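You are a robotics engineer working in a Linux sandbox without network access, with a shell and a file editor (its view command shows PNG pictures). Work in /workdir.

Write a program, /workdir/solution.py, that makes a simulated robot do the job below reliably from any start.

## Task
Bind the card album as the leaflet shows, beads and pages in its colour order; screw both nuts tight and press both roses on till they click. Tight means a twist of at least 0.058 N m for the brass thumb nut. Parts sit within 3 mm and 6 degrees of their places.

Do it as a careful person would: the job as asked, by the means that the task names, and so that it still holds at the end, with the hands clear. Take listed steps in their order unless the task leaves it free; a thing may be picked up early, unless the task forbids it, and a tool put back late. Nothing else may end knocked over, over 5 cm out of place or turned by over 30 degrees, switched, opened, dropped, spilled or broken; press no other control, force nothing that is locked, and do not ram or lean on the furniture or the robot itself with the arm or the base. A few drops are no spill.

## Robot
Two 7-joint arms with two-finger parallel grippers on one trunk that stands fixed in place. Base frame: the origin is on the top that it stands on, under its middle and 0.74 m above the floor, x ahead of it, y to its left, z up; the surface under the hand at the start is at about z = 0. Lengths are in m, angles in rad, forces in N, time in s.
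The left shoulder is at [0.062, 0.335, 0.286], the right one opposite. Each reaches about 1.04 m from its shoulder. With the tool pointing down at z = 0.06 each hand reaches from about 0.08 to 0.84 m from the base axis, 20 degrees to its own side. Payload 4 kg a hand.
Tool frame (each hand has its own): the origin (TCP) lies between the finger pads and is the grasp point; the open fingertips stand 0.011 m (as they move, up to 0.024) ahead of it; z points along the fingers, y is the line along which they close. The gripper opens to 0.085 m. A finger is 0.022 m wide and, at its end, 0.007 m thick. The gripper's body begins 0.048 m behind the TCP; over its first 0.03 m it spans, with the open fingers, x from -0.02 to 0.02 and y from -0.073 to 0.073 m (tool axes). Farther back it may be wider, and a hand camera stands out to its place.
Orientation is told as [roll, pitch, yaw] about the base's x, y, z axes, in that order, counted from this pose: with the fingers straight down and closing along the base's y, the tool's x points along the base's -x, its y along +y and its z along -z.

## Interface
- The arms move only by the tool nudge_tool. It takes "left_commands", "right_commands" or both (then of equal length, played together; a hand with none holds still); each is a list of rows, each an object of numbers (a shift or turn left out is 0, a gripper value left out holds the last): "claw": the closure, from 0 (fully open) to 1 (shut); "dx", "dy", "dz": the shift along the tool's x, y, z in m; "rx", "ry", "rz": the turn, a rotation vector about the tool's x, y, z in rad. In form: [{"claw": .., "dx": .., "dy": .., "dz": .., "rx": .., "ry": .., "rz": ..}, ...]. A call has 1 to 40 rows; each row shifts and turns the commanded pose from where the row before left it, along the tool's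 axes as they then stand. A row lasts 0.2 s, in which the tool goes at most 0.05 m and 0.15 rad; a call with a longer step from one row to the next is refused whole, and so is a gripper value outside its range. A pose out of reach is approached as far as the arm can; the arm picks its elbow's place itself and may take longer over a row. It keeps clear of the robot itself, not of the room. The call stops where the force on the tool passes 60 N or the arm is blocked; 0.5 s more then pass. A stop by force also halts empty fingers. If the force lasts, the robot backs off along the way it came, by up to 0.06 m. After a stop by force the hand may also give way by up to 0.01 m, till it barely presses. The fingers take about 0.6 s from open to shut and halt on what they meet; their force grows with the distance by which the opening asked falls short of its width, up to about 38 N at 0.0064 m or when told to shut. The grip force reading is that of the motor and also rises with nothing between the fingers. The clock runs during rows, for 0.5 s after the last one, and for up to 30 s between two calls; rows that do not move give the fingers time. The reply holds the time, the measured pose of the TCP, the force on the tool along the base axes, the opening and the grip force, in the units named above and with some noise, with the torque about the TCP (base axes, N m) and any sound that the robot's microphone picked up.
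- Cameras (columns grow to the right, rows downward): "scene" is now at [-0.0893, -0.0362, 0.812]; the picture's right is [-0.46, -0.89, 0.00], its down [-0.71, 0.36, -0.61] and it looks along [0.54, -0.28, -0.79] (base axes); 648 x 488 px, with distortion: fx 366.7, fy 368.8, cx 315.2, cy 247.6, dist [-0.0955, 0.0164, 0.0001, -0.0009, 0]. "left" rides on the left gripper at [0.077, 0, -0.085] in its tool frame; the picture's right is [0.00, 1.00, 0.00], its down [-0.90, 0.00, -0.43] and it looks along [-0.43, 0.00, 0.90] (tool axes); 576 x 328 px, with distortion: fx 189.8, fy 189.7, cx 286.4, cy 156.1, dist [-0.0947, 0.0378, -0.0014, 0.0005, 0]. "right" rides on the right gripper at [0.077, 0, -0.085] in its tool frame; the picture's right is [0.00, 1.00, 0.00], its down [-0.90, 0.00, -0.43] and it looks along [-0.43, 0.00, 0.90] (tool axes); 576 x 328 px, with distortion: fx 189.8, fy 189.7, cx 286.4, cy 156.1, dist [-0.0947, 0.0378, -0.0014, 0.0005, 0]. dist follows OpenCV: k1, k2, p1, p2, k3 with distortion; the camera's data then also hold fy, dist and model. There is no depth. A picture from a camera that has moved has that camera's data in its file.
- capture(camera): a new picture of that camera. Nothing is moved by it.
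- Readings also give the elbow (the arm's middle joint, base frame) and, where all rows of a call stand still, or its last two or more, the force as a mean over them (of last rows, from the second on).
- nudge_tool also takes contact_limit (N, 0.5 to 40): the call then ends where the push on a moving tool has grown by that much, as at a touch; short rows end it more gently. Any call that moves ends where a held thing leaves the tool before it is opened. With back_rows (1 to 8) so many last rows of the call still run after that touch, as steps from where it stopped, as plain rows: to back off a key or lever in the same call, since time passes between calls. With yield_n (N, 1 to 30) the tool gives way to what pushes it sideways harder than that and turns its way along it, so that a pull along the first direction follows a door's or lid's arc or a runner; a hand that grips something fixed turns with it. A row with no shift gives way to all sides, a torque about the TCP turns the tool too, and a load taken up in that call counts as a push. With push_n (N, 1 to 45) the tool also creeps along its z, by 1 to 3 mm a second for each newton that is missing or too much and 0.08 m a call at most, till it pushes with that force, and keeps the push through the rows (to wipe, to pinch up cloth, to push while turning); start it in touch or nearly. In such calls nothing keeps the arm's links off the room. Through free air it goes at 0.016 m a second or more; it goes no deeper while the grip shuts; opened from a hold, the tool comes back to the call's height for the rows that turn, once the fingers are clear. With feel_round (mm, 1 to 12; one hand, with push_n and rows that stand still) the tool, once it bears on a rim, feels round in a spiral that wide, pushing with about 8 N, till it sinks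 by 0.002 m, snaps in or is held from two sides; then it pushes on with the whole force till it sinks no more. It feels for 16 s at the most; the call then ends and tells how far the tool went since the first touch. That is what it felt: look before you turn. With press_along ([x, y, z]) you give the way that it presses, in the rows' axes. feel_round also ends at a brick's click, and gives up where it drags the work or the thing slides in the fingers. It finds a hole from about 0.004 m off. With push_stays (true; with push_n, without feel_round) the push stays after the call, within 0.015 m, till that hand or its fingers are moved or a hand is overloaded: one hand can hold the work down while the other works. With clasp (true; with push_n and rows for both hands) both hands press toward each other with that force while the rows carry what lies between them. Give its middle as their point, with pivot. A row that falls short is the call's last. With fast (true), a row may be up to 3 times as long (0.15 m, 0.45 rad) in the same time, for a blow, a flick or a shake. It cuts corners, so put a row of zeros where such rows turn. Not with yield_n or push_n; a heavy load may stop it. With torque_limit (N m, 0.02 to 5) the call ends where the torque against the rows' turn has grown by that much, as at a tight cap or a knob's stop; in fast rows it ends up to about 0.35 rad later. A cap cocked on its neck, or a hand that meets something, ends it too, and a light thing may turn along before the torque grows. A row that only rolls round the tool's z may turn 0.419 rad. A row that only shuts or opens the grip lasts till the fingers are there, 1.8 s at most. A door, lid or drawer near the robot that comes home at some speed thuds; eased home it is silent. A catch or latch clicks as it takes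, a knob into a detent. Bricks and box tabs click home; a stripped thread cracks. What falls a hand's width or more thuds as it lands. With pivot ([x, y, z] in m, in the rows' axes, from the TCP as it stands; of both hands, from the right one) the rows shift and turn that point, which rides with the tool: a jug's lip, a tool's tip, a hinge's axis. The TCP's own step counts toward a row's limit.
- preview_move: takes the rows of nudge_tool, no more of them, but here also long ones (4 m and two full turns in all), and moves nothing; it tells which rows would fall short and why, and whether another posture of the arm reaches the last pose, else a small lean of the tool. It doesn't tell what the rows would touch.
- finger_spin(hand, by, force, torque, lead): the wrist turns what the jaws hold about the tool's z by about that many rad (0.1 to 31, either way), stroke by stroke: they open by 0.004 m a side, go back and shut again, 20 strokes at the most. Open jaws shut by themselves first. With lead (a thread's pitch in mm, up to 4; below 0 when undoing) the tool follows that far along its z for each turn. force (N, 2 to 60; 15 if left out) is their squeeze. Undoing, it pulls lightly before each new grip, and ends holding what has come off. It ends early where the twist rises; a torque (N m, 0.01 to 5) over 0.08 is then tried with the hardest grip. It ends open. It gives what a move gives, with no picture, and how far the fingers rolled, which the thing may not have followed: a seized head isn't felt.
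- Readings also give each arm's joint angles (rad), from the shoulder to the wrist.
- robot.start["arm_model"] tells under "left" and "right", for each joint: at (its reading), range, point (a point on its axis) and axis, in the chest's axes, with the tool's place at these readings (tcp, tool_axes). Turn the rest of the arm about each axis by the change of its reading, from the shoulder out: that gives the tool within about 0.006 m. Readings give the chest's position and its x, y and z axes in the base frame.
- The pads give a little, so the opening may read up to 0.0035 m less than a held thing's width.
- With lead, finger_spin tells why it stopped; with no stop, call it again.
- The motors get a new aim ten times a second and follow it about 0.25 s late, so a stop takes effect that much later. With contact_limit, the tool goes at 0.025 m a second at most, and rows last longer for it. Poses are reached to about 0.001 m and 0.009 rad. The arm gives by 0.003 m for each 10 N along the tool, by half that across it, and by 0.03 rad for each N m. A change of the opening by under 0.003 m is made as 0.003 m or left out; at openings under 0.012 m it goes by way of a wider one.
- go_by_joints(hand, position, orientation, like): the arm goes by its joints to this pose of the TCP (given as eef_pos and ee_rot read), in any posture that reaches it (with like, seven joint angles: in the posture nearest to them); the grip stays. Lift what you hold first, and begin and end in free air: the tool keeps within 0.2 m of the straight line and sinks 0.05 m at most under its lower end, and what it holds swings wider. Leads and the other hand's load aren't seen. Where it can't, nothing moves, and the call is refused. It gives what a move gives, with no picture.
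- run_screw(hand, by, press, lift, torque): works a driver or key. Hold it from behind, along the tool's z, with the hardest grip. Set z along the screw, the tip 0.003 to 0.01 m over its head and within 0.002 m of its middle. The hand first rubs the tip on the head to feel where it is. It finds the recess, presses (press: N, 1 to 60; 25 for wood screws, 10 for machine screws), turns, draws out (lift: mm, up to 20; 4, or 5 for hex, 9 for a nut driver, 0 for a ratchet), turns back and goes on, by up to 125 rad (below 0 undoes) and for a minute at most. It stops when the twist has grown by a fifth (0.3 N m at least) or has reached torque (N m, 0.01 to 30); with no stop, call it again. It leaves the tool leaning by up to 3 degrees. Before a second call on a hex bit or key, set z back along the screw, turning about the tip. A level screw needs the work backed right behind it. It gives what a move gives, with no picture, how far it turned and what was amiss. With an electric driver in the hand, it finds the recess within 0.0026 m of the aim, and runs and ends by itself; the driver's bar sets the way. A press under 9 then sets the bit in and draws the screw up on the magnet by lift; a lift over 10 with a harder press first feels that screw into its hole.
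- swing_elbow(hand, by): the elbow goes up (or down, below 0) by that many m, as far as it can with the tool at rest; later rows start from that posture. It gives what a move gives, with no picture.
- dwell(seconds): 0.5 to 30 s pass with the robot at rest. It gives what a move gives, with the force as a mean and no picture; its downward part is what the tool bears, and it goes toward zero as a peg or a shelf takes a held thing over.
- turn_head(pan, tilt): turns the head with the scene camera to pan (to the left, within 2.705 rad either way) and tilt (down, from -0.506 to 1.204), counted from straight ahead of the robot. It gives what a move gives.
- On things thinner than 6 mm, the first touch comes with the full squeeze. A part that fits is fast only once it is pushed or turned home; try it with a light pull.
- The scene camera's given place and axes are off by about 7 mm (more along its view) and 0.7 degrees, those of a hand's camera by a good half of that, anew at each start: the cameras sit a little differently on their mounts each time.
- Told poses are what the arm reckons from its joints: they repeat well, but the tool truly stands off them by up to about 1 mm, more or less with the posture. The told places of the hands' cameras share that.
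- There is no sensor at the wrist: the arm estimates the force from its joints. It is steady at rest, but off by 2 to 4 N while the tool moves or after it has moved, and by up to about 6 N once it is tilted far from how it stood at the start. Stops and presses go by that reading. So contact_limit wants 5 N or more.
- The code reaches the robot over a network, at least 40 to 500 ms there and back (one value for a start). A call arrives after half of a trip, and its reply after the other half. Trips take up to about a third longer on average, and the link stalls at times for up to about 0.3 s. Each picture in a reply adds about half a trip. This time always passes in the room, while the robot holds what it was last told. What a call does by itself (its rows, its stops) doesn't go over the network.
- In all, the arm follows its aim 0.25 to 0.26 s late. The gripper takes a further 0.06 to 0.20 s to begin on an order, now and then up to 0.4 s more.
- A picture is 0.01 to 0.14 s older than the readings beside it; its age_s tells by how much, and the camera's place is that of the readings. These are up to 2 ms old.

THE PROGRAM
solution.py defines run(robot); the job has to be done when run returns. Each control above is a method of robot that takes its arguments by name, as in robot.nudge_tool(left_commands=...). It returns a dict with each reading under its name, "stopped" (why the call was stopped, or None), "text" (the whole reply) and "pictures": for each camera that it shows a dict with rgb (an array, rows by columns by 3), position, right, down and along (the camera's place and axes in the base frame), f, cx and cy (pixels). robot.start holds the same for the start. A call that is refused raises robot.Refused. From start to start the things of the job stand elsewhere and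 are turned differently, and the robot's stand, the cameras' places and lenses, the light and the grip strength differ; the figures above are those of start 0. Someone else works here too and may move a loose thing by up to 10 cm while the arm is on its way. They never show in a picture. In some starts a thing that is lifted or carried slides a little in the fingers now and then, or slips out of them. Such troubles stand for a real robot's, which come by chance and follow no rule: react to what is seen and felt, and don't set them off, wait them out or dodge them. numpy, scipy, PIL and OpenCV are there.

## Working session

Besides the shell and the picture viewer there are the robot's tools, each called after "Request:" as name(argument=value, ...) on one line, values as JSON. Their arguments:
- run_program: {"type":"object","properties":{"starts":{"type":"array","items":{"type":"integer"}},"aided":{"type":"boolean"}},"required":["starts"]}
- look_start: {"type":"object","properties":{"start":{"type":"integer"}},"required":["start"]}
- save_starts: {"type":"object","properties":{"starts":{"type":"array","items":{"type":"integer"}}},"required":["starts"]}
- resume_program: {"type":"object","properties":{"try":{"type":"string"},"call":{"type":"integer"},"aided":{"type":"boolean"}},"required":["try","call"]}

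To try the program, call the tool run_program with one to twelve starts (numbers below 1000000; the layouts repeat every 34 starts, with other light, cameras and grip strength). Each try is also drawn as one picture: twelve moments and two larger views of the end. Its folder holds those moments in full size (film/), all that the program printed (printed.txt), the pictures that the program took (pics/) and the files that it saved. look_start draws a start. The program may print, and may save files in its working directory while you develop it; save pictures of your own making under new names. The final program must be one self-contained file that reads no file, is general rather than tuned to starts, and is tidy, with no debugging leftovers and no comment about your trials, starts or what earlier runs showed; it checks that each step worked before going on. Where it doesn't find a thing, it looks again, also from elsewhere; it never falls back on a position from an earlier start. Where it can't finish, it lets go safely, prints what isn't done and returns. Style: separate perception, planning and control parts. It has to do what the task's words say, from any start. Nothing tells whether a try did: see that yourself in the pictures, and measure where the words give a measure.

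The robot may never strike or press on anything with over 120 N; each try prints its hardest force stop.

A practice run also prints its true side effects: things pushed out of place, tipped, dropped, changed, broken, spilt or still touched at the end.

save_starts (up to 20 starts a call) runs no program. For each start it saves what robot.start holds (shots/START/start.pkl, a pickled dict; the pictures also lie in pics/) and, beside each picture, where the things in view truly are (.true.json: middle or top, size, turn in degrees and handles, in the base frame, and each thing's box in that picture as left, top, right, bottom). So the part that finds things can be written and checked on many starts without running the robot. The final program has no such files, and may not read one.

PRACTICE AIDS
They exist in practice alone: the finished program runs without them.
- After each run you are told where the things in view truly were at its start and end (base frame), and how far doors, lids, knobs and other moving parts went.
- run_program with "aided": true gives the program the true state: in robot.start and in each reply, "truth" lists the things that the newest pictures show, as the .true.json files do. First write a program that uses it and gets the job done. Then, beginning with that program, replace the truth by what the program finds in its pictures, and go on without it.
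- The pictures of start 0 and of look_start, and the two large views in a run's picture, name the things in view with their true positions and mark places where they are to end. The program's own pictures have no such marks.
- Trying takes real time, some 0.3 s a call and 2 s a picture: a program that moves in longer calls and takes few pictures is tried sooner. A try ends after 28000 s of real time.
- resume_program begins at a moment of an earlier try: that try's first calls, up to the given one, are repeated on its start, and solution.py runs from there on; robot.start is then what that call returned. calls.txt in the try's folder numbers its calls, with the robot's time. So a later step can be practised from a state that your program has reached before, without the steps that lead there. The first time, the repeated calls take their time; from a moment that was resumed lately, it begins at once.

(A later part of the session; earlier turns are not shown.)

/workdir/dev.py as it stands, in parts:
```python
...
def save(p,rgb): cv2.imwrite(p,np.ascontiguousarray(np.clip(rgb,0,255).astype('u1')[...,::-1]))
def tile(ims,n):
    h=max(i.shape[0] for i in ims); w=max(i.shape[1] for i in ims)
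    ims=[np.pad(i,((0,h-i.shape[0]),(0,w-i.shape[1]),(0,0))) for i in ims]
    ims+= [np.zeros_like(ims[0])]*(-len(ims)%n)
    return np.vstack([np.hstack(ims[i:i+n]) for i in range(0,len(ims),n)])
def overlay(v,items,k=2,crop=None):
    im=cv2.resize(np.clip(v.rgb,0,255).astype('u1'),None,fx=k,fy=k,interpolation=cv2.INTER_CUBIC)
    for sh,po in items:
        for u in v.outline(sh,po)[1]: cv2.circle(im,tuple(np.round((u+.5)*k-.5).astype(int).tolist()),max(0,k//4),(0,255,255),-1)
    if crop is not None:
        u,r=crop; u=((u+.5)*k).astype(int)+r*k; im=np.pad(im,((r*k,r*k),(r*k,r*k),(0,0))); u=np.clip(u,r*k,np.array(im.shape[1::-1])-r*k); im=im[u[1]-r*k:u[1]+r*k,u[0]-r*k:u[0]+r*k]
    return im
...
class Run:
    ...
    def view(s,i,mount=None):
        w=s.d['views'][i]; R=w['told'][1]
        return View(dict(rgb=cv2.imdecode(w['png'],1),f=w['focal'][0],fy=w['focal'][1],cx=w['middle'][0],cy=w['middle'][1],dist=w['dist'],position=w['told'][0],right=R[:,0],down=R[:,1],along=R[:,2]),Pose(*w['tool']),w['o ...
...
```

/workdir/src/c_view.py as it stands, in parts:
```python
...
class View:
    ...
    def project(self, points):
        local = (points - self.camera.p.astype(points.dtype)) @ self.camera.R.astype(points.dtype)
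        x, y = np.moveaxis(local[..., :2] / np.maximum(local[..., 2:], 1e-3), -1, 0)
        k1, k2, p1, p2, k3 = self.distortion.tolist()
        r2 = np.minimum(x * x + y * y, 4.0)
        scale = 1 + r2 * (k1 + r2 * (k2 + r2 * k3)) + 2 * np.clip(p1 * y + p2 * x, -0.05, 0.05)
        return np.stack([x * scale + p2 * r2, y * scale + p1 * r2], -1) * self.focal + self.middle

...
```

Request:
run_program(starts=[476,477,480,482,483,484,485,486,492,493,499,500])

```text
start 476: the program ran to its end; ended at 1487 s after 587 calls; force stops 0; side effects: none; picture: runs/022_start476/film.png
truly, at the start (base frame, m): album back cover middle [0.56, -0.15, 0.044], turned 0.0 degrees; spacer bead middle [0.522, -0.04, 0.011], turned 46.0 degrees; spacer bead middle [0.673, -0.388, 0.005], turned -113.0 degrees; album page middle [0.803, -0.091, 0.012], turned -47.0 degrees; spacer bead middle [0.794, -0.364, 0.011], turned -126.0 degrees; spacer bead middle [0.383, -0.358, 0.011], turned -155.0 degrees; album page middle [0.27, -0.329, 0.012], turned 59.0 degrees; spacer bead middle [0.423, -0.022, 0.011], turned 118.0 degrees; spacer bead middle [0.68, -0.171, 0.011], turned -171.0 degrees; album page middle [0.281, -0.137, 0.012], turned -159.0 degrees; spacer bead middle [0.448, -0.343, 0.011], turned -100.0 degrees; spacer bead middle [0.706, -0.353, 0.011], turned 132.0 degrees; album page middle [0.89, -0.298, 0.012], turned 7.0 degrees; spacer bead middle [0.684, -0.253, 0.011], turned 177.0 degrees; spacer bead middle [0.381, -0.291, 0.011], turned -86.0 degrees; album front cover middle [0.56, -0.31, 0.013], turned 1.0 degrees
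truly, at the end (base frame, m): album back cover middle [0.56, -0.149, 0.044], turned -1.0 degrees; spacer bead middle [0.509, -0.185, 0.016], turned 45.0 degrees; spacer bead middle [0.51, -0.113, 0.066], turned -123.0 degrees; album page middle [0.56, -0.149, 0.027], turned -1.0 degrees; spacer bead middle [0.511, -0.113, 0.053], turned -126.0 degrees; spacer bead middle [0.51, -0.184, 0.053], turned -156.0 degrees; album page middle [0.56, -0.149, 0.04], turned -1.0 degrees; spacer bead middle [0.509, -0.184, 0.066], turned 112.0 degrees; spacer bead middle [0.51, -0.113, 0.016], turned -171.0 degrees; album page middle [0.56, -0.149, 0.052], turned 0.0 degrees; spacer bead middle [0.51, -0.184, 0.028], turned -102.0 degrees; spacer bead middle [0.51, -0.113, 0.028], turned 132.0 degrees; album page middle [0.559, -0.148, 0.065], turned 0.0 degrees; spacer bead middle [0.509, -0.185, 0.041], turned 176.0 degrees; spacer bead middle [0.51, -0.112, 0.041], turned -87.0 degrees; album front cover middle [0.56, -0.149, 0.078], turned 0.0 degrees
The album is bound: both nuts came tight and both roses clicked.

start 477: the program ran to its end; ended at 1235 s after 551 calls; force stops 0; side effects: none; picture: runs/022_start477/film.png
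truly, at the start (base frame, m): album back cover middle [0.56, -0.15, 0.044], turned 0.0 degrees; spacer bead middle [0.525, -0.048, 0.011], turned -25.0 degrees; spacer bead middle [0.667, -0.346, 0.011], turned -180.0 degrees; album page middle [0.89, -0.06, 0.012], turned -33.0 degrees; spacer bead middle [0.69, -0.388, 0.008], turned -83.0 degrees; spacer bead middle [0.397, -0.385, 0.009], turned -131.0 degrees; album page middle [0.294, -0.298, 0.012], turned 172.0 degrees; spacer bead middle [0.458, -0.076, 0.011], turned -65.0 degrees; spacer bead middle [0.742, -0.33, 0.011], turned -169.0 degrees; album page middle [0.285, -0.115, 0.012], turned 1.0 degrees; spacer bead middle [0.408, -0.25, 0.011], turned -161.0 degrees; spacer bead middle [0.446, -0.252, 0.011], turned -114.0 degrees; album page middle [0.902, -0.281, 0.012], turned 179.0 degrees; spacer bead middle [0.423, -0.344, 0.011], turned -75.0 degrees; spacer bead middle [0.452, -0.39, 0.005], turned 56.0 degrees; album front cover middle [0.56, -0.31, 0.013], turned 1.0 degrees
truly, at the end (base frame, m): album back cover middle [0.56, -0.151, 0.044], turned 1.0 degrees; spacer bead middle [0.511, -0.188, 0.016], turned -24.0 degrees; spacer bead middle [0.51, -0.188, 0.041], turned -178.0 degrees; album page middle [0.56, -0.151, 0.027], turned 1.0 degrees; spacer bead middle [0.509, -0.116, 0.053], turned -66.0 degrees; spacer bead middle [0.511, -0.188, 0.053], turned -111.0 degrees; album page middle [0.559, -0.151, 0.04], turned 2.0 degrees; spacer bead middle [0.509, -0.116, 0.016], turned -66.0 degrees; spacer bead middle [0.511, -0.188, 0.066], turned -166.0 degrees; album page middle [0.56, -0.151, 0.052], turned 1.0 degrees; spacer bead middle [0.509, -0.116, 0.028], turned -129.0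 degrees; spacer bead middle [0.51, -0.188, 0.028], turned -111.0 degrees; album page middle [0.56, -0.15, 0.065], turned 1.0 degrees; spacer bead middle [0.509, -0.116, 0.041], turned -69.0 degrees; spacer bead middle [0.509, -0.116, 0.066], turned 79.0 degrees; album front cover middle [0.56, -0.151, 0.078], turned 1.0 degrees
The album is bound: both nuts came tight and both roses clicked.

start 480: the program ran to its end; ended at 479 s after 298 calls; force stops 0; side effects: none; picture: runs/022_start480/film.png
truly, at the start (base frame, m): album back cover middle [0.553, -0.147, 0.044], turned 1.0 degrees; spacer bead middle [0.372, -0.022, 0.011], turned 112.0 degrees; spacer bead middle [0.792, -0.379, 0.009], turned -48.0 degrees; album page middle [0.828, -0.108, 0.012], turned 3.0 degrees; spacer bead middle [0.395, -0.229, 0.011], turned -59.0 degrees; spacer bead middle [0.273, -0.374, 0.011], turned 65.0 degrees; album page middle [0.28, -0.276, 0.012], turned -2.0 degrees; spacer bead middle [0.464, -0.043, 0.011], turned 24.0 degrees; spacer bead middle [0.688, -0.311, 0.011], turned 114.0 degrees; album page middle [0.278, -0.116, 0.012], turned 2.0 degrees; spacer bead middle [0.454, -0.389, 0.008], turned -172.0 degrees; spacer bead middle [0.851, -0.016, 0.011], turned -96.0 degrees; album page middle [0.892, -0.279, 0.012], turned 175.0 degrees; spacer bead middle [0.412, -0.334, 0.011], turned 121.0 degrees; spacer bead middle [0.672, -0.218, 0.011], turned 52.0 degrees; album front cover middle [0.548, -0.336, 0.013], turned -99.0 degrees
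truly, at the end (base frame, m): album back cover middle [0.554, -0.146, 0.044], turned 1.0 degrees; spacer bead middle [0.372, -0.022, 0.011], turned 112.0 degrees; spacer bead middle [0.792, -0.379, 0.009], turned -48.0 degrees; album page middle [0.555, -0.146, 0.027], turned 1.0 degrees; spacer bead middle [0.505, -0.183, 0.028], turned -59.0 degrees; spacer bead middle [0.504, -0.111, 0.028], turned 68.0 degrees; album page middle [0.371, -0.273, 0.021], turned -2.0 degrees; spacer bead middle [0.447, -0.105, 0.011], turned 29.0 degrees; spacer bead middle [0.504, -0.111, 0.016], turned 115.0 degrees; album page middle [0.278, -0.116, 0.012], turned 2.0 degrees; spacer bead middle [0.454, -0.389, 0.008], turned -172.0 degrees; spacer bead middle [0.851, -0.016, 0.011], turned -96.0 degrees; album page middle [0.892, -0.279, 0.012], turned 175.0 degrees; spacer bead middle [0.412, -0.334, 0.011], turned 121.0 degrees; spacer bead middle [0.505, -0.183, 0.016], turned 53.0 degrees; album front cover middle [0.548, -0.336, 0.013], turned -99.0 degrees
Not finished, as no blue page could be taken. Not done: blue page, pink bead, pink bead, yellow page, white bead, white bead, purple page, pink bead, pink bead, front cover, nut, nut, rose, rose.

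start 482: the program ran to its end; ended at 1354 s after 621 calls; force stops 0; side effects: none; picture: runs/022_start482/film.png
truly, at the start (base frame, m): album back cover middle [0.56, -0.15, 0.044], turned 0.0 degrees; spacer bead middle [0.649, -0.096, 0.011], turned -122.0 degrees; spacer bead middle [0.8, -0.375, 0.011], turned 144.0 degrees; album page middle [0.887, -0.062, 0.012], turned 117.0 degrees; spacer bead middle [0.748, -0.291, 0.011], turned 161.0 degrees; spacer bead middle [0.4, -0.318, 0.011], turned -3.0 degrees; album page middle [0.232, -0.277, 0.012], turned -37.0 degrees; spacer bead middle [0.704, -0.011, 0.005], turned -89.0 degrees; album page middle [0.287, -0.087, 0.012], turned 157.0 degrees; spacer bead middle [0.389, -0.247, 0.011], turned -56.0 degrees; spacer bead middle [0.652, -0.193, 0.011], turned -38.0 degrees; album page middle [0.835, -0.241, 0.012], turned -91.0 degrees; spacer bead middle [0.628, -0.345, 0.011], turned 49.0 degrees; spacer bead middle [0.428, -0.204, 0.011], turned -6.0 degrees; album front cover middle [0.505, -0.326, 0.013], turned -173.0 degrees; brass thumb nut middle [0.732, -0.098, 0.013], turned -96.0 degrees
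truly, at the end (base frame, m): album back cover middle [0.562, -0.142, 0.044], turned -3.0 degrees; spacer bead middle [0.51, -0.175, 0.016], turned -125.0 degrees; spacer bead middle [0.514, -0.103, 0.066], turned 141.0 degrees; album page middle [0.562, -0.142, 0.027], turned -3.0 degrees; spacer bead middle [0.514, -0.103, 0.053], turned 157.0 degrees; spacer bead middle [0.51, -0.175, 0.053], turned -4.0 degrees; album page middle [0.562, -0.142, 0.04], turned -3.0 degrees; spacer bead middle [0.511, -0.175, 0.066], turned -102.0 degrees; album page middle [0.562, -0.141, 0.052], turned -3.0 degrees; spacer bead middle [0.514, -0.103, 0.028], turned -59.0 degrees; spacer bead middle [0.51, -0.175, 0.028], turned -26.0 degrees; album page middle [0.562, -0.142, 0.065], turned -3.0 degrees; spacer bead middle [0.51, -0.175, 0.041], turned 47.0 degrees; spacer bead middle [0.514, -0.104, 0.016], turned -9.0 degrees; album front cover middle [0.562, -0.142, 0.078], turned -3.0 degrees; brass thumb nut middle [0.514, -0.104, 0.081], turned -147.0 degrees
The album is bound: both nuts came tight and both roses clicked.

start 483: the program ran to its end; ended at 521 s after 245 calls; force stops 0; side effects: none; picture: runs/022_start483/film.png
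truly, at the start (base frame, m): album back cover middle [0.556, -0.149, 0.044], turned -1.0 degrees; spacer bead middle [0.668, -0.031, 0.011], turned 132.0 degrees; spacer bead middle [0.666, -0.217, 0.011], turned 55.0 degrees; album page middle [0.876, -0.07, 0.012], turned 41.0 degrees; spacer bead middle [0.67, -0.331, 0.011], turned -100.0 degrees; spacer bead middle [0.45, -0.197, 0.011], turned 172.0 degrees; album page middle [0.215, -0.318, 0.012], turned -155.0 degrees; spacer bead middle [0.57, -0.058, 0.011], turned -159.0 degrees; spacer bead middle [0.64, -0.367, 0.011], turned 28.0 degrees; album page middle [0.282, -0.11, 0.012], turned 0.0 degrees; spacer bead middle [0.464, -0.389, 0.008], turned -6.0 degrees; spacer bead middle [0.825, -0.389, 0.008], turned 179.0 degrees; album page middle [0.83, -0.277, 0.012], turned -3.0 degrees; spacer bead middle [0.652, -0.261, 0.011], turned 10.0 degrees; spacer bead middle [0.359, -0.356, 0.011], turned -96.0 degrees; album front cover middle [0.554, -0.309, 0.013], turned 0.0 degrees
truly, at the end (base frame, m): album back cover middle [0.554, -0.149, 0.044], turned 0.0 degrees; spacer bead middle [0.505, -0.113, 0.041], turned 132.0 degrees; spacer bead middle [0.505, -0.113, 0.016], turned 56.0 degrees; album page middle [0.555, -0.148, 0.027], turned 1.0 degrees; spacer bead middle [0.505, -0.113, 0.028], turned -101.0 degrees; spacer bead middle [0.505, -0.185, 0.028], turned 172.0 degrees; album page middle [0.555, -0.149, 0.04], turned 0.0 degrees; spacer bead middle [0.505, -0.185, 0.016], turned -158.0 degrees; spacer bead middle [0.64, -0.367, 0.011], turned 28.0 degrees; album page middle [0.555, -0.149, 0.052], turned 0.0 degrees; spacer bead middle [0.456, -0.33, 0.014], turned -1.0 degrees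; spacer bead middle [0.825, -0.389, 0.008], turned 179.0 degrees; album page middle [0.83, -0.277, 0.012], turned -3.0 degrees; spacer bead middle [0.504, -0.185, 0.041], turned 10.0 degrees; spacer bead middle [0.359, -0.356, 0.011], turned -96.0 degrees; album front cover middle [0.554, -0.309, 0.013], turned 0.0 degrees
Not finished, as there is no room to set down the white bead. Not done: white bead, white bead, purple page, pink bead, pink bead, front cover, nut, nut, rose, rose.

start 484: the program ran to its end; ended at 1258 s after 523 calls; force stops 0; side effects: none; picture: runs/022_start484/film.png
truly, at the start (base frame, m): album back cover middle [0.56, -0.15, 0.044], turned 0.0 degrees; spacer bead middle [0.58, -0.048, 0.011], turned 170.0 degrees; spacer bead middle [0.647, -0.361, 0.011], turned 162.0 degrees; album page middle [0.9, -0.054, 0.012], turned -87.0 degrees; spacer bead middle [0.463, -0.217, 0.011], turned 164.0 degrees; spacer bead middle [0.378, -0.335, 0.011], turned -6.0 degrees; album page middle [0.198, -0.314, 0.011], turned -86.0 degrees; spacer bead middle [0.662, -0.06, 0.011], turned -84.0 degrees; spacer bead middle [0.452, -0.283, 0.011], turned -67.0 degrees; album page middle [0.285, -0.115, 0.012], turned 1.0 degrees; spacer bead middle [0.24, -0.027, 0.011], turned 66.0 degrees; spacer bead middle [0.412, -0.25, 0.011], turned 81.0 degrees; album page middle [0.879, -0.22, 0.012], turned -136.0 degrees; spacer bead middle [0.293, -0.371, 0.011], turned -26.0 degrees; spacer bead middle [0.716, -0.206, 0.011], turned -117.0 degrees; album front cover middle [0.556, -0.292, 0.013], turned -97.0 degrees
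truly, at the end (base frame, m): album back cover middle [0.558, -0.147, 0.044], turned -3.0 degrees; spacer bead middle [0.507, -0.18, 0.016], turned 167.0 degrees; spacer bead middle [0.507, -0.18, 0.066], turned 153.0 degrees; album page middle [0.558, -0.147, 0.027], turned -3.0 degrees; spacer bead middle [0.507, -0.18, 0.028], turned 155.0 degrees; spacer bead middle [0.506, -0.181, 0.053], turned -9.0 degrees; album page middle [0.559, -0.147, 0.04], turned -3.0 degrees; spacer bead middle [0.51, -0.109, 0.016], turned -88.0 degrees; spacer bead middle [0.51, -0.109, 0.041], turned -75.0 degrees; album page middle [0.559, -0.147, 0.052], turned -3.0 degrees; spacer bead middle [0.51, -0.109, 0.053], turned 66.0 degrees; spacer bead middle [0.51, -0.109, 0.028], turned 77.0 degrees; album page middle [0.558, -0.147, 0.065], turned -3.0 degrees; spacer bead middle [0.51, -0.109, 0.066], turned -27.0 degrees; spacer bead middle [0.507, -0.18, 0.041], turned -116.0 degrees; album front cover middle [0.559, -0.147, 0.078], turned -3.0 degrees
The album is bound: both nuts came tight and both roses clicked.

start 485: the program ran to its end; ended at 1208 s after 553 calls; force stops 0; side effects: none; picture: runs/022_start485/film.png
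truly, at the start (base frame, m): album back cover middle [0.56, -0.15, 0.044], turned 0.0 degrees; spacer bead middle [0.423, -0.015, 0.009], turned -93.0 degrees; spacer bead middle [0.696, -0.371, 0.011], turned 160.0 degrees; album page middle [0.839, -0.091, 0.012], turned -82.0 degrees; spacer bead middle [0.423, -0.338, 0.011], turned -117.0 degrees; album page middle [0.202, -0.278, 0.012], turned -110.0 degrees; spacer bead middle [0.402, -0.079, 0.011], turned 126.0 degrees; spacer bead middle [0.716, -0.27, 0.011], turned -160.0 degrees; album page middle [0.285, -0.115, 0.012], turned 1.0 degrees; spacer bead middle [0.388, -0.21, 0.011], turned 34.0 degrees; spacer bead middle [0.651, -0.203, 0.011], turned 86.0 degrees; album page middle [0.85, -0.25, 0.012], turned 103.0 degrees; spacer bead middle [0.652, -0.27, 0.011], turned -139.0 degrees; spacer bead middle [0.384, -0.334, 0.011], turned -144.0 degrees; album front cover middle [0.56, -0.31, 0.013], turned 1.0 degrees; brass thumb nut middle [0.445, -0.149, 0.013], turned 29.0 degrees
truly, at the end (base frame, m): album back cover middle [0.555, -0.145, 0.044], turned -1.0 degrees; spacer bead middle [0.505, -0.108, 0.066], turned -123.0 degrees; spacer bead middle [0.505, -0.18, 0.066], turned 157.0 degrees; album page middle [0.555, -0.145, 0.027], turned -1.0 degrees; spacer bead middle [0.505, -0.108, 0.053], turned -116.0 degrees; album page middle [0.555, -0.145, 0.04], turned -1.0 degrees; spacer bead middle [0.505, -0.108, 0.016], turned 124.0 degrees; spacer bead middle [0.505, -0.18, 0.041], turned -161.0 degrees; album page middle [0.555, -0.145, 0.052], turned -1.0 degrees; spacer bead middle [0.504, -0.18, 0.053], turned 33.0 degrees; spacer bead middle [0.504, -0.18, 0.028], turned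 85.0 degrees; album page middle [0.555, -0.145, 0.065], turned -1.0 degrees; spacer bead middle [0.505, -0.18, 0.016], turned -140.0 degrees; spacer bead middle [0.505, -0.108, 0.041], turned -145.0 degrees; album front cover middle [0.555, -0.145, 0.077], turned -1.0 degrees; brass thumb nut middle [0.504, -0.18, 0.081], turned -14.0 degrees
The album is bound: both nuts came tight and both roses clicked.

start 486: the program ran to its end; ended at 1332 s after 561 calls; force stops 0; side effects: none; picture: runs/022_start486/film.png
truly, at the start (base frame, m): album back cover middle [0.57, -0.152, 0.044], turned -1.0 degrees; spacer bead middle [0.418, -0.072, 0.011], turned 53.0 degrees; spacer bead middle [0.728, -0.383, 0.011], turned -88.0 degrees; album page middle [0.887, -0.07, 0.012], turned 137.0 degrees; spacer bead middle [0.738, -0.242, 0.011], turned 171.0 degrees; spacer bead middle [0.469, -0.303, 0.011], turned -19.0 degrees; album page middle [0.267, -0.312, 0.012], turned 58.0 degrees; spacer bead middle [0.385, -0.026, 0.011], turned -38.0 degrees; spacer bead middle [0.746, -0.349, 0.011], turned 65.0 degrees; album page middle [0.296, -0.112, 0.012], turned 0.0 degrees; spacer bead middle [0.396, -0.189, 0.011], turned -92.0 degrees; spacer bead middle [0.429, -0.359, 0.011], turned -75.0 degrees; album page middle [0.888, -0.259, 0.012], turned -40.0 degrees; spacer bead middle [0.444, -0.204, 0.011], turned 142.0 degrees; spacer bead middle [0.452, -0.26, 0.011], turned -20.0 degrees; album front cover middle [0.567, -0.312, 0.013], turned 0.0 degrees
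truly, at the end (base frame, m): album back cover middle [0.572, -0.148, 0.044], turned -2.0 degrees; spacer bead middle [0.52, -0.183, 0.041], turned 51.0 degrees; spacer bead middle [0.523, -0.111, 0.066], turned -90.0 degrees; album page middle [0.571, -0.149, 0.027], turned -2.0 degrees; spacer bead middle [0.523, -0.111, 0.028], turned -23.0 degrees; album page middle [0.571, -0.148, 0.04], turned -2.0 degrees; spacer bead middle [0.523, -0.111, 0.041], turned -40.0 degrees; spacer bead middle [0.521, -0.183, 0.066], turned 43.0 degrees; album page middle [0.571, -0.148, 0.052], turned -2.0 degrees; spacer bead middle [0.52, -0.183, 0.028], turned -94.0 degrees; spacer bead middle [0.523, -0.111, 0.053], turned -73.0 degrees; album page middle [0.572, -0.148, 0.065], turned -2.0 degrees; spacer bead middle [0.52, -0.183, 0.016], turned 141.0 degrees; spacer bead middle [0.523, -0.111, 0.016], turned -23.0 degrees; album front cover middle [0.571, -0.149, 0.077], turned -2.0 degrees; brass thumb nut middle [0.52, -0.182, 0.081], turned -100.0 degrees
The album is bound: both nuts came tight and both roses clicked.

start 492: the program ran to its end; ended at 1296 s after 559 calls; force stops 0; side effects: none; picture: runs/022_start492/film.png
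truly, at the start (base frame, m): album back cover middle [0.563, -0.154, 0.044], turned -2.0 degrees; spacer bead middle [0.642, -0.036, 0.011], turned 42.0 degrees; spacer bead middle [0.659, -0.28, 0.011], turned -59.0 degrees; album page middle [0.873, -0.116, 0.012], turned -45.0 degrees; spacer bead middle [0.65, -0.21, 0.011], turned -140.0 degrees; spacer bead middle [0.406, -0.392, 0.008], turned 5.0 degrees; album page middle [0.248, -0.32, 0.012], turned 81.0 degrees; spacer bead middle [0.599, -0.057, 0.011], turned -147.0 degrees; spacer bead middle [0.718, -0.292, 0.011], turned 90.0 degrees; album page middle [0.289, -0.111, 0.012], turned -1.0 degrees; spacer bead middle [0.448, -0.235, 0.011], turned 90.0 degrees; spacer bead middle [0.406, -0.336, 0.011], turned 114.0 degrees; album page middle [0.834, -0.287, 0.012], turned -4.0 degrees; spacer bead middle [0.657, -0.174, 0.011], turned 20.0 degrees; spacer bead middle [0.356, -0.39, 0.008], turned 170.0 degrees; album front cover middle [0.558, -0.314, 0.013], turned -1.0 degrees
truly, at the end (base frame, m): album back cover middle [0.562, -0.148, 0.044], turned -4.0 degrees; spacer bead middle [0.509, -0.179, 0.041], turned 37.0 degrees; spacer bead middle [0.515, -0.107, 0.041], turned -64.0 degrees; album page middle [0.561, -0.147, 0.027], turned -5.0 degrees; spacer bead middle [0.509, -0.179, 0.028], turned -146.0 degrees; spacer bead middle [0.515, -0.107, 0.053], turned 8.0 degrees; album page middle [0.562, -0.147, 0.04], turned -5.0 degrees; spacer bead middle [0.515, -0.108, 0.016], turned -153.0 degrees; spacer bead middle [0.51, -0.179, 0.066], turned 85.0 degrees; album page middle [0.562, -0.147, 0.052], turned -5.0 degrees; spacer bead middle [0.515, -0.108, 0.028], turned 85.0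 degrees; spacer bead middle [0.509, -0.179, 0.053], turned 108.0 degrees; album page middle [0.562, -0.147, 0.065], turned -5.0 degrees; spacer bead middle [0.509, -0.179, 0.016], turned -15.0 degrees; spacer bead middle [0.515, -0.108, 0.066], turned -109.0 degrees; album front cover middle [0.562, -0.148, 0.077], turned -5.0 degrees
The album is bound: both nuts came tight and both roses clicked.

start 493: the program ran to its end; ended at 1332 s after 546 calls; force stops 0; side effects: none; picture: runs/022_start493/film.png
truly, at the start (base frame, m): album back cover middle [0.56, -0.15, 0.044], turned 0.0 degrees; spacer bead middle [0.617, -0.058, 0.011], turned -180.0 degrees; spacer bead middle [0.711, -0.244, 0.011], turned -48.0 degrees; album page middle [0.898, -0.077, 0.012], turned 16.0 degrees; spacer bead middle [0.658, -0.254, 0.011], turned 44.0 degrees; spacer bead middle [0.368, -0.292, 0.011], turned 113.0 degrees; album page middle [0.232, -0.279, 0.012], turned -126.0 degrees; spacer bead middle [0.382, -0.066, 0.011], turned 27.0 degrees; spacer bead middle [0.737, -0.187, 0.011], turned -48.0 degrees; album page middle [0.285, -0.115, 0.012], turned 1.0 degrees; spacer bead middle [0.44, -0.16, 0.011], turned 0.0 degrees; spacer bead middle [0.677, -0.338, 0.011], turned -153.0 degrees; album page middle [0.826, -0.299, 0.012], turned 169.0 degrees; spacer bead middle [0.363, -0.365, 0.011], turned 60.0 degrees; spacer bead middle [0.648, -0.194, 0.011], turned 108.0 degrees; album front cover middle [0.56, -0.31, 0.013], turned 1.0 degrees
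truly, at the end (base frame, m): album back cover middle [0.562, -0.158, 0.044], turned -6.0 degrees; spacer bead middle [0.515, -0.118, 0.016], turned 175.0 degrees; album page middle [0.561, -0.158, 0.027], turned -5.0 degrees; spacer bead middle [0.508, -0.189, 0.028], turned 26.0 degrees; spacer bead middle [0.515, -0.118, 0.053], turned 107.0 degrees; album page middle [0.562, -0.159, 0.04], turned -5.0 degrees; spacer bead middle [0.508, -0.19, 0.066], turned 19.0 degrees; album page middle [0.562, -0.158, 0.052], turned -5.0 degrees; spacer bead middle [0.515, -0.118, 0.028], turned 13.0 degrees; spacer bead middle [0.509, -0.19, 0.053], turned -159.0 degrees; album page middle [0.561, -0.158, 0.065], turned -5.0 degrees; spacer bead middle [0.515, -0.118, 0.066], turned 55.0 degrees; album front cover middle [0.562, -0.158, 0.077], turned -5.0 degrees; brass thumb nut middle [0.515, -0.118, 0.081], turned -32.0 degrees; brass thumb nut middle [0.508, -0.189, 0.081], turned 88.0 degrees; snap-on rose middle [0.596, -0.197, 0.081], turned 140.0 degrees
The album is bound: both nuts came tight and both roses clicked.

start 499: the program ran to its end; ended at 1259 s after 559 calls; force stops 0; side effects: none; picture: runs/022_start499/film.png
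truly, at the start (base frame, m): album back cover middle [0.56, -0.15, 0.044], turned 0.0 degrees; spacer bead middle [0.406, -0.087, 0.011], turned 94.0 degrees; spacer bead middle [0.686, -0.2, 0.011], turned 137.0 degrees; album page middle [0.848, -0.094, 0.012], turned 133.0 degrees; spacer bead middle [0.745, -0.306, 0.011], turned -131.0 degrees; spacer bead middle [0.389, -0.195, 0.011], turned 0.0 degrees; album page middle [0.275, -0.293, 0.012], turned -92.0 degrees; spacer bead middle [0.59, -0.056, 0.011], turned 156.0 degrees; spacer bead middle [0.717, -0.239, 0.011], turned -88.0 degrees; album page middle [0.285, -0.115, 0.012], turned 1.0 degrees; spacer bead middle [0.461, -0.294, 0.011], turned -68.0 degrees; spacer bead middle [0.7, -0.308, 0.011], turned -118.0 degrees; album page middle [0.863, -0.296, 0.012], turned -3.0 degrees; spacer bead middle [0.423, -0.25, 0.011], turned 176.0 degrees; spacer bead middle [0.462, -0.221, 0.011], turned -159.0 degrees; album front cover middle [0.56, -0.31, 0.013], turned 1.0 degrees
truly, at the end (base frame, m): album back cover middle [0.557, -0.153, 0.044], turned -3.0 degrees; spacer bead middle [0.509, -0.115, 0.041], turned 91.0 degrees; spacer bead middle [0.505, -0.186, 0.041], turned 133.0 degrees; album page middle [0.557, -0.153, 0.027], turned -3.0 degrees; spacer bead middle [0.509, -0.114, 0.053], turned -135.0 degrees; spacer bead middle [0.509, -0.114, 0.028], turned -3.0 degrees; album page middle [0.557, -0.153, 0.04], turned -3.0 degrees; spacer bead middle [0.505, -0.186, 0.016], turned 153.0 degrees; spacer bead middle [0.509, -0.115, 0.066], turned -67.0 degrees; album page middle [0.557, -0.153, 0.052], turned -3.0 degrees; spacer bead middle [0.505, -0.186, 0.028], turned -70.0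 degrees; spacer bead middle [0.505, -0.186, 0.053], turned -81.0 degrees; album page middle [0.557, -0.153, 0.065], turned -3.0 degrees; spacer bead middle [0.506, -0.187, 0.066], turned 173.0 degrees; spacer bead middle [0.509, -0.114, 0.016], turned -162.0 degrees; album front cover middle [0.558, -0.153, 0.077], turned -3.0 degrees
The album is bound: both nuts came tight and both roses clicked.

start 500: the program ran to its end; ended at 1169 s after 651 calls; force stops 0; side effects: none; picture: runs/022_start500/film.png
truly, at the start (base frame, m): album back cover middle [0.56, -0.15, 0.044], turned 0.0 degrees; spacer bead middle [0.62, -0.046, 0.011], turned 98.0 degrees; spacer bead middle [0.852, -0.361, 0.011], turned -13.0 degrees; album page middle [0.848, -0.096, 0.012], turned -143.0 degrees; spacer bead middle [0.764, -0.364, 0.011], turned -178.0 degrees; spacer bead middle [0.447, -0.16, 0.011], turned -36.0 degrees; album page middle [0.197, -0.322, 0.011], turned 9.0 degrees; spacer bead middle [0.384, -0.055, 0.011], turned -43.0 degrees; spacer bead middle [0.73, -0.244, 0.011], turned 155.0 degrees; album page middle [0.285, -0.115, 0.012], turned 1.0 degrees; spacer bead middle [0.455, -0.253, 0.011], turned -6.0 degrees; spacer bead middle [0.676, -0.36, 0.011], turned -63.0 degrees; album page middle [0.835, -0.275, 0.012], turned -2.0 degrees; spacer bead middle [0.374, -0.313, 0.011], turned -96.0 degrees; spacer bead middle [0.38, -0.367, 0.011], turned 101.0 degrees; album front cover middle [0.56, -0.31, 0.013], turned 1.0 degrees
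truly, at the end (base frame, m): album back cover middle [0.56, -0.149, 0.044], turned -3.0 degrees; spacer bead middle [0.508, -0.182, 0.016], turned 96.0 degrees; spacer bead middle [0.512, -0.11, 0.066], turned -23.0 degrees; album page middle [0.56, -0.148, 0.027], turned -3.0 degrees; spacer bead middle [0.512, -0.11, 0.053], turned 180.0 degrees; spacer bead middle [0.508, -0.182, 0.028], turned -38.0 degrees; album page middle [0.56, -0.148, 0.04], turned -3.0 degrees; spacer bead middle [0.508, -0.182, 0.041], turned -45.0 degrees; spacer bead middle [0.511, -0.11, 0.016], turned 155.0 degrees; album page middle [0.56, -0.149, 0.052], turned -3.0 degrees; spacer bead middle [0.512, -0.11, 0.028], turned -9.0 degrees; spacer bead middle [0.508, -0.182, 0.053], turned -69.0 degrees; album page middle [0.56, -0.148, 0.065], turned -3.0 degrees; spacer bead middle [0.511, -0.111, 0.041], turned -98.0 degrees; spacer bead middle [0.508, -0.182, 0.066], turned 100.0 degrees; album front cover middle [0.56, -0.149, 0.078], turned -3.0 degrees
Not finished, as the nut could not be fitted. Not done: nut, rose, rose.
```

```bash
cd /workdir; grep -c REFUSED runs/022_*/notes.txt | tr '\n' ' '; echo; awk '/===== blue page/,0' runs/022_start480/notes.txt | cut -c1-150 | head -70
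```

```text
runs/022_start476/notes.txt:0 runs/022_start477/notes.txt:0 runs/022_start480/notes.txt:0 runs/022_start482/notes.txt:0 runs/022_start483/notes.txt:0 runs/022_start484/notes.txt:0 runs/022_start485/notes.txt:0 runs/022_start486/notes.txt:0 runs/022_start492/notes.txt:0 runs/022_start493/notes.txt:0 runs/022_start499/notes.txt:0 runs/022_start500/notes.txt:0 
c149 p38 t230 ===== blue page 0
c151 p39 t234 examined blue page [ 0.2787 -0.2768  0.006 ] 0.128 0.941
c151 p39 t234 bring near blue page 0.000 10.000
c153 p40 t236 hover [ 0.4456  0.6567 -0.0066] 0.926 0.888
c155 p40 t239 gripped 0.022 [ 29.01 -10.49  36.06] [ 29.01 -10.1   36.05]
c162 p41 t248 examined blue page [ 0.3228 -0.2813  0.0059] 0.375 0.938
c164 p42 t250 hover [ 0.5105  0.2589 -0.0108] 0.928 0.910
c166 p42 t254 gripped 0.022 [ 36.18 -11.81  28.56] [ 36.18 -12.07  28.49]
c167 p42 t255   stop: nudge_tool stopped in row 4 (right hand): the held thing left the tool; the comma [0.36, -0.2706, 0.1302] [0.9, 2.9, 0.3]
c167 p42 t255 lost blue page [ 0.36   -0.2706  0.1302]
c167 p42 t255 search
c183 p50 t284 examined blue page [ 0.3557 -0.2872  0.0069] 1.505 0.814
c185 p51 t286 hover [ 0.2687  0.5092 -0.131 ] 0.631 0.915
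c186 p51 t288   stop: nudge_tool stopped in row 6 (right hand): the force on the tool changed by as muc [0.3936, -0.2763, 0.0445] [-1.5, 1.8, 3.3]
c189 p52 t291 examined blue page [ 0.3549 -0.2872  0.0066] 1.746 0.804
c191 p53 t294 hover [ 0.64  1.25 -0.14] 0.628 0.910
c192 p53 t296   stop: nudge_tool stopped in row 5 (right hand): the force on the tool changed by as muc [0.3921, -0.2761, 0.0441] [-0.7, 2.1, 1.9]
c193 p53 t297 search
c209 p61 t326 examined blue page [ 0.3551 -0.2881  0.0063] 1.602 0.794
c211 p62 t329 hover [ 0.2283  0.9709 -0.11  ] 0.561 0.904
c212 p62 t331   stop: nudge_tool stopped in row 6 (right hand): the force on the tool changed by as muc [0.3928, -0.2766, 0.0444] [-0.8, 2.2, 1.4]
c215 p63 t335 examined blue page [ 0.3552 -0.2872  0.0063] 1.875 0.770
c217 p64 t337 hover [ 0.31  1.12 -0.07] 0.615 0.910
c218 p64 t339   stop: nudge_tool stopped in row 5 (right hand): the force on the tool changed by as muc [0.3924, -0.2756, 0.0443] [-0.6, 1.5, 2.4]
c219 p64 t340 search
c235 p72 t370 examined blue page [ 0.3556 -0.2866  0.0089] 1.277 0.826
c237 p73 t372 hover [-0.1606  0.8108 -0.2083] 0.682 0.904
c238 p73 t375   stop: nudge_tool stopped in row 6 (right hand): the force on the tool changed by as muc [0.3916, -0.2754, 0.0444] [0.3, 1.5, 3.5]
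c241 p74 t380 examined blue page [ 0.3546 -0.2865  0.013 ] 6.269 0.913
c241 p74 t380 bring near blue page 0.000 0.000
c243 p75 t386 hover [0.4689 0.4197 0.1982] 0.930 0.899
c245 p75 t389 gripped 0.022 [ 32.2  -10.95  33.14] [ 32.2  -10.92  33.11]
c252 p76 t399 examined blue page [ 0.3358 -0.2814  0.0061] 0.154 0.915
c254 p77 t402 hover [ 0.2589  0.0508 -0.0357] 0.918 0.910
c256 p77 t406 gripped 0.022 [ 36.43 -12.04  28.09] [ 36.43 -12.07  28.12]
c257 p77 t407   stop: nudge_tool stopped in row 4 (right hand): the held thing left the tool; the comma [0.3721, -0.2702, 0.1309] [-0.9, 3.0, 0.2]
c257 p77 t407 lost blue page [ 0.3721 -0.2702  0.1309]
c257 p77 t407 search
c271 p84 t429 search
c287 p92 t464 examined blue page [ 0.3713 -0.2726  0.0069] 1.029 0.802
c289 p93 t466 hover [ 0.66 -1.37 -0.08] 0.671 0.872
c290 p93 t469   stop: nudge_tool stopped in row 6 (right hand): the force on the tool changed by as muc [0.401, -0.2569, 0.0433] [0.0, 2.0, 4.4]
c293 p94 t471 examined blue page [ 0.3713 -0.2728  0.0065] 1.270 0.806
c295 p95 t474 hover [ 0.54 -1.09  0.08] 0.690 0.878
c296 p95 t477   stop: nudge_tool stopped in row 6 (right hand): the force on the tool changed by as muc [0.4007, -0.258, 0.0432] [-1.0, 0.9, 2.8]
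c298 p95 t479 end; cpu 67.366
```

```bash
cd /workdir && tail -n 22 runs/022_start483/notes.txt | cut -c1-170; echo; awk '/===== nut 1/,0' runs/022_start500/notes.txt | cut -c1-150 | head -80
```

```text
c209 p54 t406 posts 0.723 True
c210 p54 t408 lined up [-0.0939 -0.222   0.2106] [ 0.75 -3.29 -3.83]
c212 p55 t410 held [0.3889 0.1749 0.3339] [-0.59  2.83 -0.43] 0.901
c212 p55 t410 holes [-6.62 -6.53]
c215 p56 t417 held [ 0.3937 -0.0578  0.3336] [ 0.9649 -0.0066 -0.2006] 0.881
c215 p56 t417 holes [-14.72 -14.7 ]
c220 p57 t424 album True [-0.3275  0.1784  0.    ] -0.201 0.735
c220 p57 t424 seated yellow page [ 0.2121 -0.0236  0.0101] [ 0.36 -2.07  0.25] 0.914
c220 p57 t424 ===== white bead 0
c222 p58 t434 examined white bead [ 0.4637 -0.3888 -0.    ] 0.000 0.566
c222 p58 t434 bring near white bead 90.000 0.000
c224 p59 t436 hover [-0.4293  0.6361  0.017 ] 0.391 1.000
c226 p59 t441 gripped 0.016 [-8.84  0.   25.05] [-8.84  0.13 25.05]
c229 p59 t446   stop: nudge_tool stopped in row 4 (right hand): the force on the tool changed by as muc [0.4578, -0.3363, 0.0313] [1.8, 1.7, 0.0]
c231 p59 t450 straighten [ 0.08  0.44  0.13  1.94 -0.08  0.77 -1.31] -0.049
c234 p59 t457 straightened [-0.53  0.56 -1.17  1.55  0.52  1.38 -1.51] 0.631
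c236 p60 t464 examined white bead [ 0.4564 -0.3347  0.0145] 86.575 0.778
c236 p60 t464 bring near white bead 90.000 0.000
c238 p61 t474 hover [-0.1821  0.6159 -0.0015] 0.530 1.000
c240 p61 t478 gripped 0.016 [ 4.69  0.   16.62] [ 4.69  0.39 16.62]
c242 p61 t516   stop: nudge_tool stopped in row 27 (right hand): the force on the tool changed by as mu [0.4561, -0.3293, 0.032] [0.5, 1.2, -0.2]
c245 p61 t521 end; cpu 86.130

c448 p102 t838 ===== nut 1
c448 p102 t838 search
c464 p110 t868 examined rose [ 0.7249 -0.3229  0.006 ] 0.000 0.946
c466 p111 t876 examined rose [ 0.3127 -0.3716  0.006 ] 0.000 0.853
c466 p111 t876 straighten [-0.12  0.26  0.33  2.29 -0.34  0.74 -0.68] -0.088
c469 p111 t884 straightened [-0.53  0.56 -1.16  1.55  0.52  1.38 -1.45] 0.632
c471 p112 t891 examined nut [ 0.5092 -0.0217  0.006 ] 0.000 0.855
c471 p112 t891 bring near nut 0.000 0.000
c473 p113 t894 hover [0.05 1.33 0.04] 0.736 1.000
c475 p113 t897 gripped 0.024 [-0.04 -0.   23.78] [-0.04  0.24 23.78]
c476 p113 t898   stop: nudge_tool stopped in row 4 (right hand): the held thing left the tool; the comma [0.5094, -0.0204, 0.13] [1.7, 1.3, -1.4]
c476 p113 t898 lost nut [ 0.5094 -0.0204  0.13  ]
c476 p113 t898 search
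c476 p113 t898 straighten [ 0.03  1.28 -1.59  1.37  1.29  1.64  1.73] 1.436
c478 p113 t903 straightened [-0.55  0.59 -1.22  1.55  0.56  1.41  2.06] 0.686
c494 p121 t932 examined nut [ 0.5005 -0.0443  0.006 ] 0.000 0.922
c496 p122 t940 hover [0.44 1.31 0.01] 0.850 1.000
c498 p122 t943 gripped 0.025 [-3.19  0.   25.3 ] [-3.19 -0.51 25.3 ]
c501 p123 t946 held [0.3825 0.5474 0.6015] [ 0.  0. -0.] 0.696
c501 p123 t946 posts 0.752 True
c502 p123 t947 lined up [-0.3355 -0.3886  0.7055] [ 1.   -0.04 -3.44]
c503 p123 t948   stop: nudge_tool stopped in row 3 (right hand): the force on the tool changed by as muc [0.5072, -0.1107, 0.1081] [0.8, 1.6, -0.3]
c504 p123 t953 nut touch -0.895
c507 p124 t956 held [-0.1417 -0.1161 -0.0816] [ 0.  0. -0.] 0.717
c507 p124 t956 posts 0.762 True
c509 p124 t958 lined up [-0.0638  0.6168 -0.1124] [2.03 0.93 6.27]
c510 p124 t960   stop: nudge_tool stopped in row 3 (right hand): the force on the tool changed by as muc [0.5069, -0.1101, 0.1079] [1.3, 1.3, 0.8]
c511 p124 t964 nut touch -1.012
c514 p125 t967 held [-0.1132  0.1958 -0.0241] [ 0.  0. -0.] 0.680
c514 p125 t967 posts 0.734 True
c515 p125 t968 lined up [-0.3211 -0.1218 -0.1878] [-2.12 -2.92 -2.43]
c516 p125 t970   stop: nudge_tool stopped in row 3 (right hand): the force on the tool changed by as muc [0.5066, -0.1106, 0.1082] [0.7, 1.3, -0.7]
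c517 p125 t974 nut touch -0.788
c524 p126 t984 album True [ 0.0898 -0.1176  0.    ] 0.013 0.475
c526 p127 t986 examined nut [ 0.4629 -0.1137  0.006 ] 0.000 0.941
c528 p128 t987 hover [ 0.0039  0.1393 -0.0022] 0.859 1.000
c530 p128 t990 gripped 0.025 [ 0.19  0.   25.71] [ 0.19  0.07 25.71]
c533 p129 t994 held [0.2567 0.4718 0.3121] [0. 0. 0.] 0.727
c533 p129 t994 posts 0.676 True
c534 p129 t995 lined up [-0.0873 -0.6812  0.0771] [2.04 0.92 3.24]
c535 p129 t996   stop: nudge_tool stopped in row 3 (right hand): the force on the tool changed by as muc [0.5115, -0.111, 0.109] [1.7, 1.6, 0.2]
c536 p129 t1000 nut touch -0.123
c539 p130 t1003 held [-0.0814  0.3406  0.0363] [0. 0. 0.] 0.724
c539 p130 t1003 posts 0.649 True
c540 p130 t1004 lined up [ 0.5406 -0.3426 -0.1595] [-5.86  3.26 -5.61]
c541 p130 t1006   stop: nudge_tool stopped in row 3 (right hand): the force on the tool changed by as muc [0.5121, -0.1113, 0.1091] [0.7, 2.3, -0.3]
c542 p130 t1010 nut touch -0.160
c545 p131 t1013 held [ 0.28   -0.0442  0.2945] [0. 0. 0.] 0.734
c545 p131 t1013 posts 0.607 True
c546 p131 t1014 lined up [ 0.0372 -0.0608 -0.053 ] [ 3.   -0.12  2.5 ]
c547 p131 t1016   stop: nudge_tool stopped in row 3 (right hand): the force on the tool changed by as muc [0.5115, -0.1108, 0.1089] [1.3, 1.0, -0.9]
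c548 p131 t1020 nut touch -0.553
c555 p132 t1029 album True [-0.3609 -0.1329  0.    ] 0.115 0.497
c557 p133 t1031 examined nut [ 0.4633 -0.1136  0.006 ] 0.000 0.920
c559 p134 t1033 hover [ 0.1224 -0.2571 -0.0026] 0.843 1.000
c561 p134 t1036 gripped 0.025 [ 0.69  0.   25.1 ] [ 0.69  0.98 25.1 ]
c564 p135 t1039 held [0.4063 0.2752 0.535 ] [ 0.  0. -0.] 0.733
c564 p135 t1039 posts 0.685 True
c565 p135 t1040 lined up [ 0.0998  0.4155 -0.0337] [-0.08 -2.    2.78]
c566 p135 t1042   stop: nudge_tool stopped in row 3 (right hand): the force on the tool changed by as muc [0.5111, -0.111, 0.1084] [0.6, 1.7, -0.6]
c567 p135 t1046 nut touch -0.634
c570 p136 t1049 held [-0.1545 -0.1427  0.091 ] [-0.  0. -0.] 0.730
c570 p136 t1049 posts 0.678 True
c572 p136 t1051 lined up [-0.0081 -0.4127 -0.3245] [-2.    0.08 -0.53]
c573 p136 t1053   stop: nudge_tool stopped in row 3 (right hand): the force on the tool changed by as muc [0.5117, -0.1106, 0.108] [-0.1, 2.3, -1.3]
c574 p136 t1057 nut touch -0.824
c577 p137 t1060 held [-0.2417  0.3593 -0.0382] [ 0.  0. -0.] 0.740
c577 p137 t1060 posts 0.661 True
c578 p137 t1061 lined up [ 0.0584 -0.0863 -0.3858] [-2.    0.08  0.35]
c579 p137 t1062   stop: nudge_tool stopped in row 3 (right hand): the force on the tool changed by as muc [0.5122, -0.1107, 0.1081] [1.1, 0.9, -0.7]
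c580 p137 t1067 nut touch -0.586
c587 p138 t1076 album True [-0.3434  0.2882  0.    ] -0.005 0.485
c589 p139 t1078 examined nut [ 0.4627 -0.1131  0.006 ] 0.000 0.923
c591 p140 t1079 hover [ 0.256   0.2784 -0.0064] 0.845 1.000
c593 p140 t1083 gripped 0.024 [ 0.2 -0.  25.3] [ 0.2  -0.77 25.3 ]
c596 p141 t1086 held [0.44   0.7279 0.5636] [0. 0. 0.] 0.736
c596 p141 t1086 posts 0.677 True
c597 p141 t1087 lined up [-0.399  -0.0485  0.4366] [ 7.08  1.69 -1.76]
c598 p141 t1088   stop: nudge_tool stopped in row 3 (right hand): the force on the tool changed by as muc [0.5119, -0.1103, 0.1082] [-0.2, 0.8, -0.3]
c599 p141 t1092 nut touch -0.763
```

```bash
cd /workdir && cat > t11.py <<'E'
from dev import *
r=Run('022_start500'); ims=[]
for i,P in ((112,[.5092,-.0217,.012]),(113,[.5092,-.0217,.012]),(121,[.5005,-.0443,.012]),(122,[.5005,-.0443,.012]),(127,[.4629,-.1137,.012]),(128,[.4629,-.1137,.012]),(123,None),(129,None)):
    v=r.view(i); P=v.tool(np.array([0,0,.018])) if P is None else np.array(P)
    ims.append(overlay(v,[],5,(v.project(P[None])[0],30)))
save('o.png',tile(ims,4))
r=Run('022_start480'); save('o1.png',tile([overlay(r.view(i),[],1) for i in (41,50,51,74,92,93)],2))
E
python t11.py
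```

```text
(no output)
```

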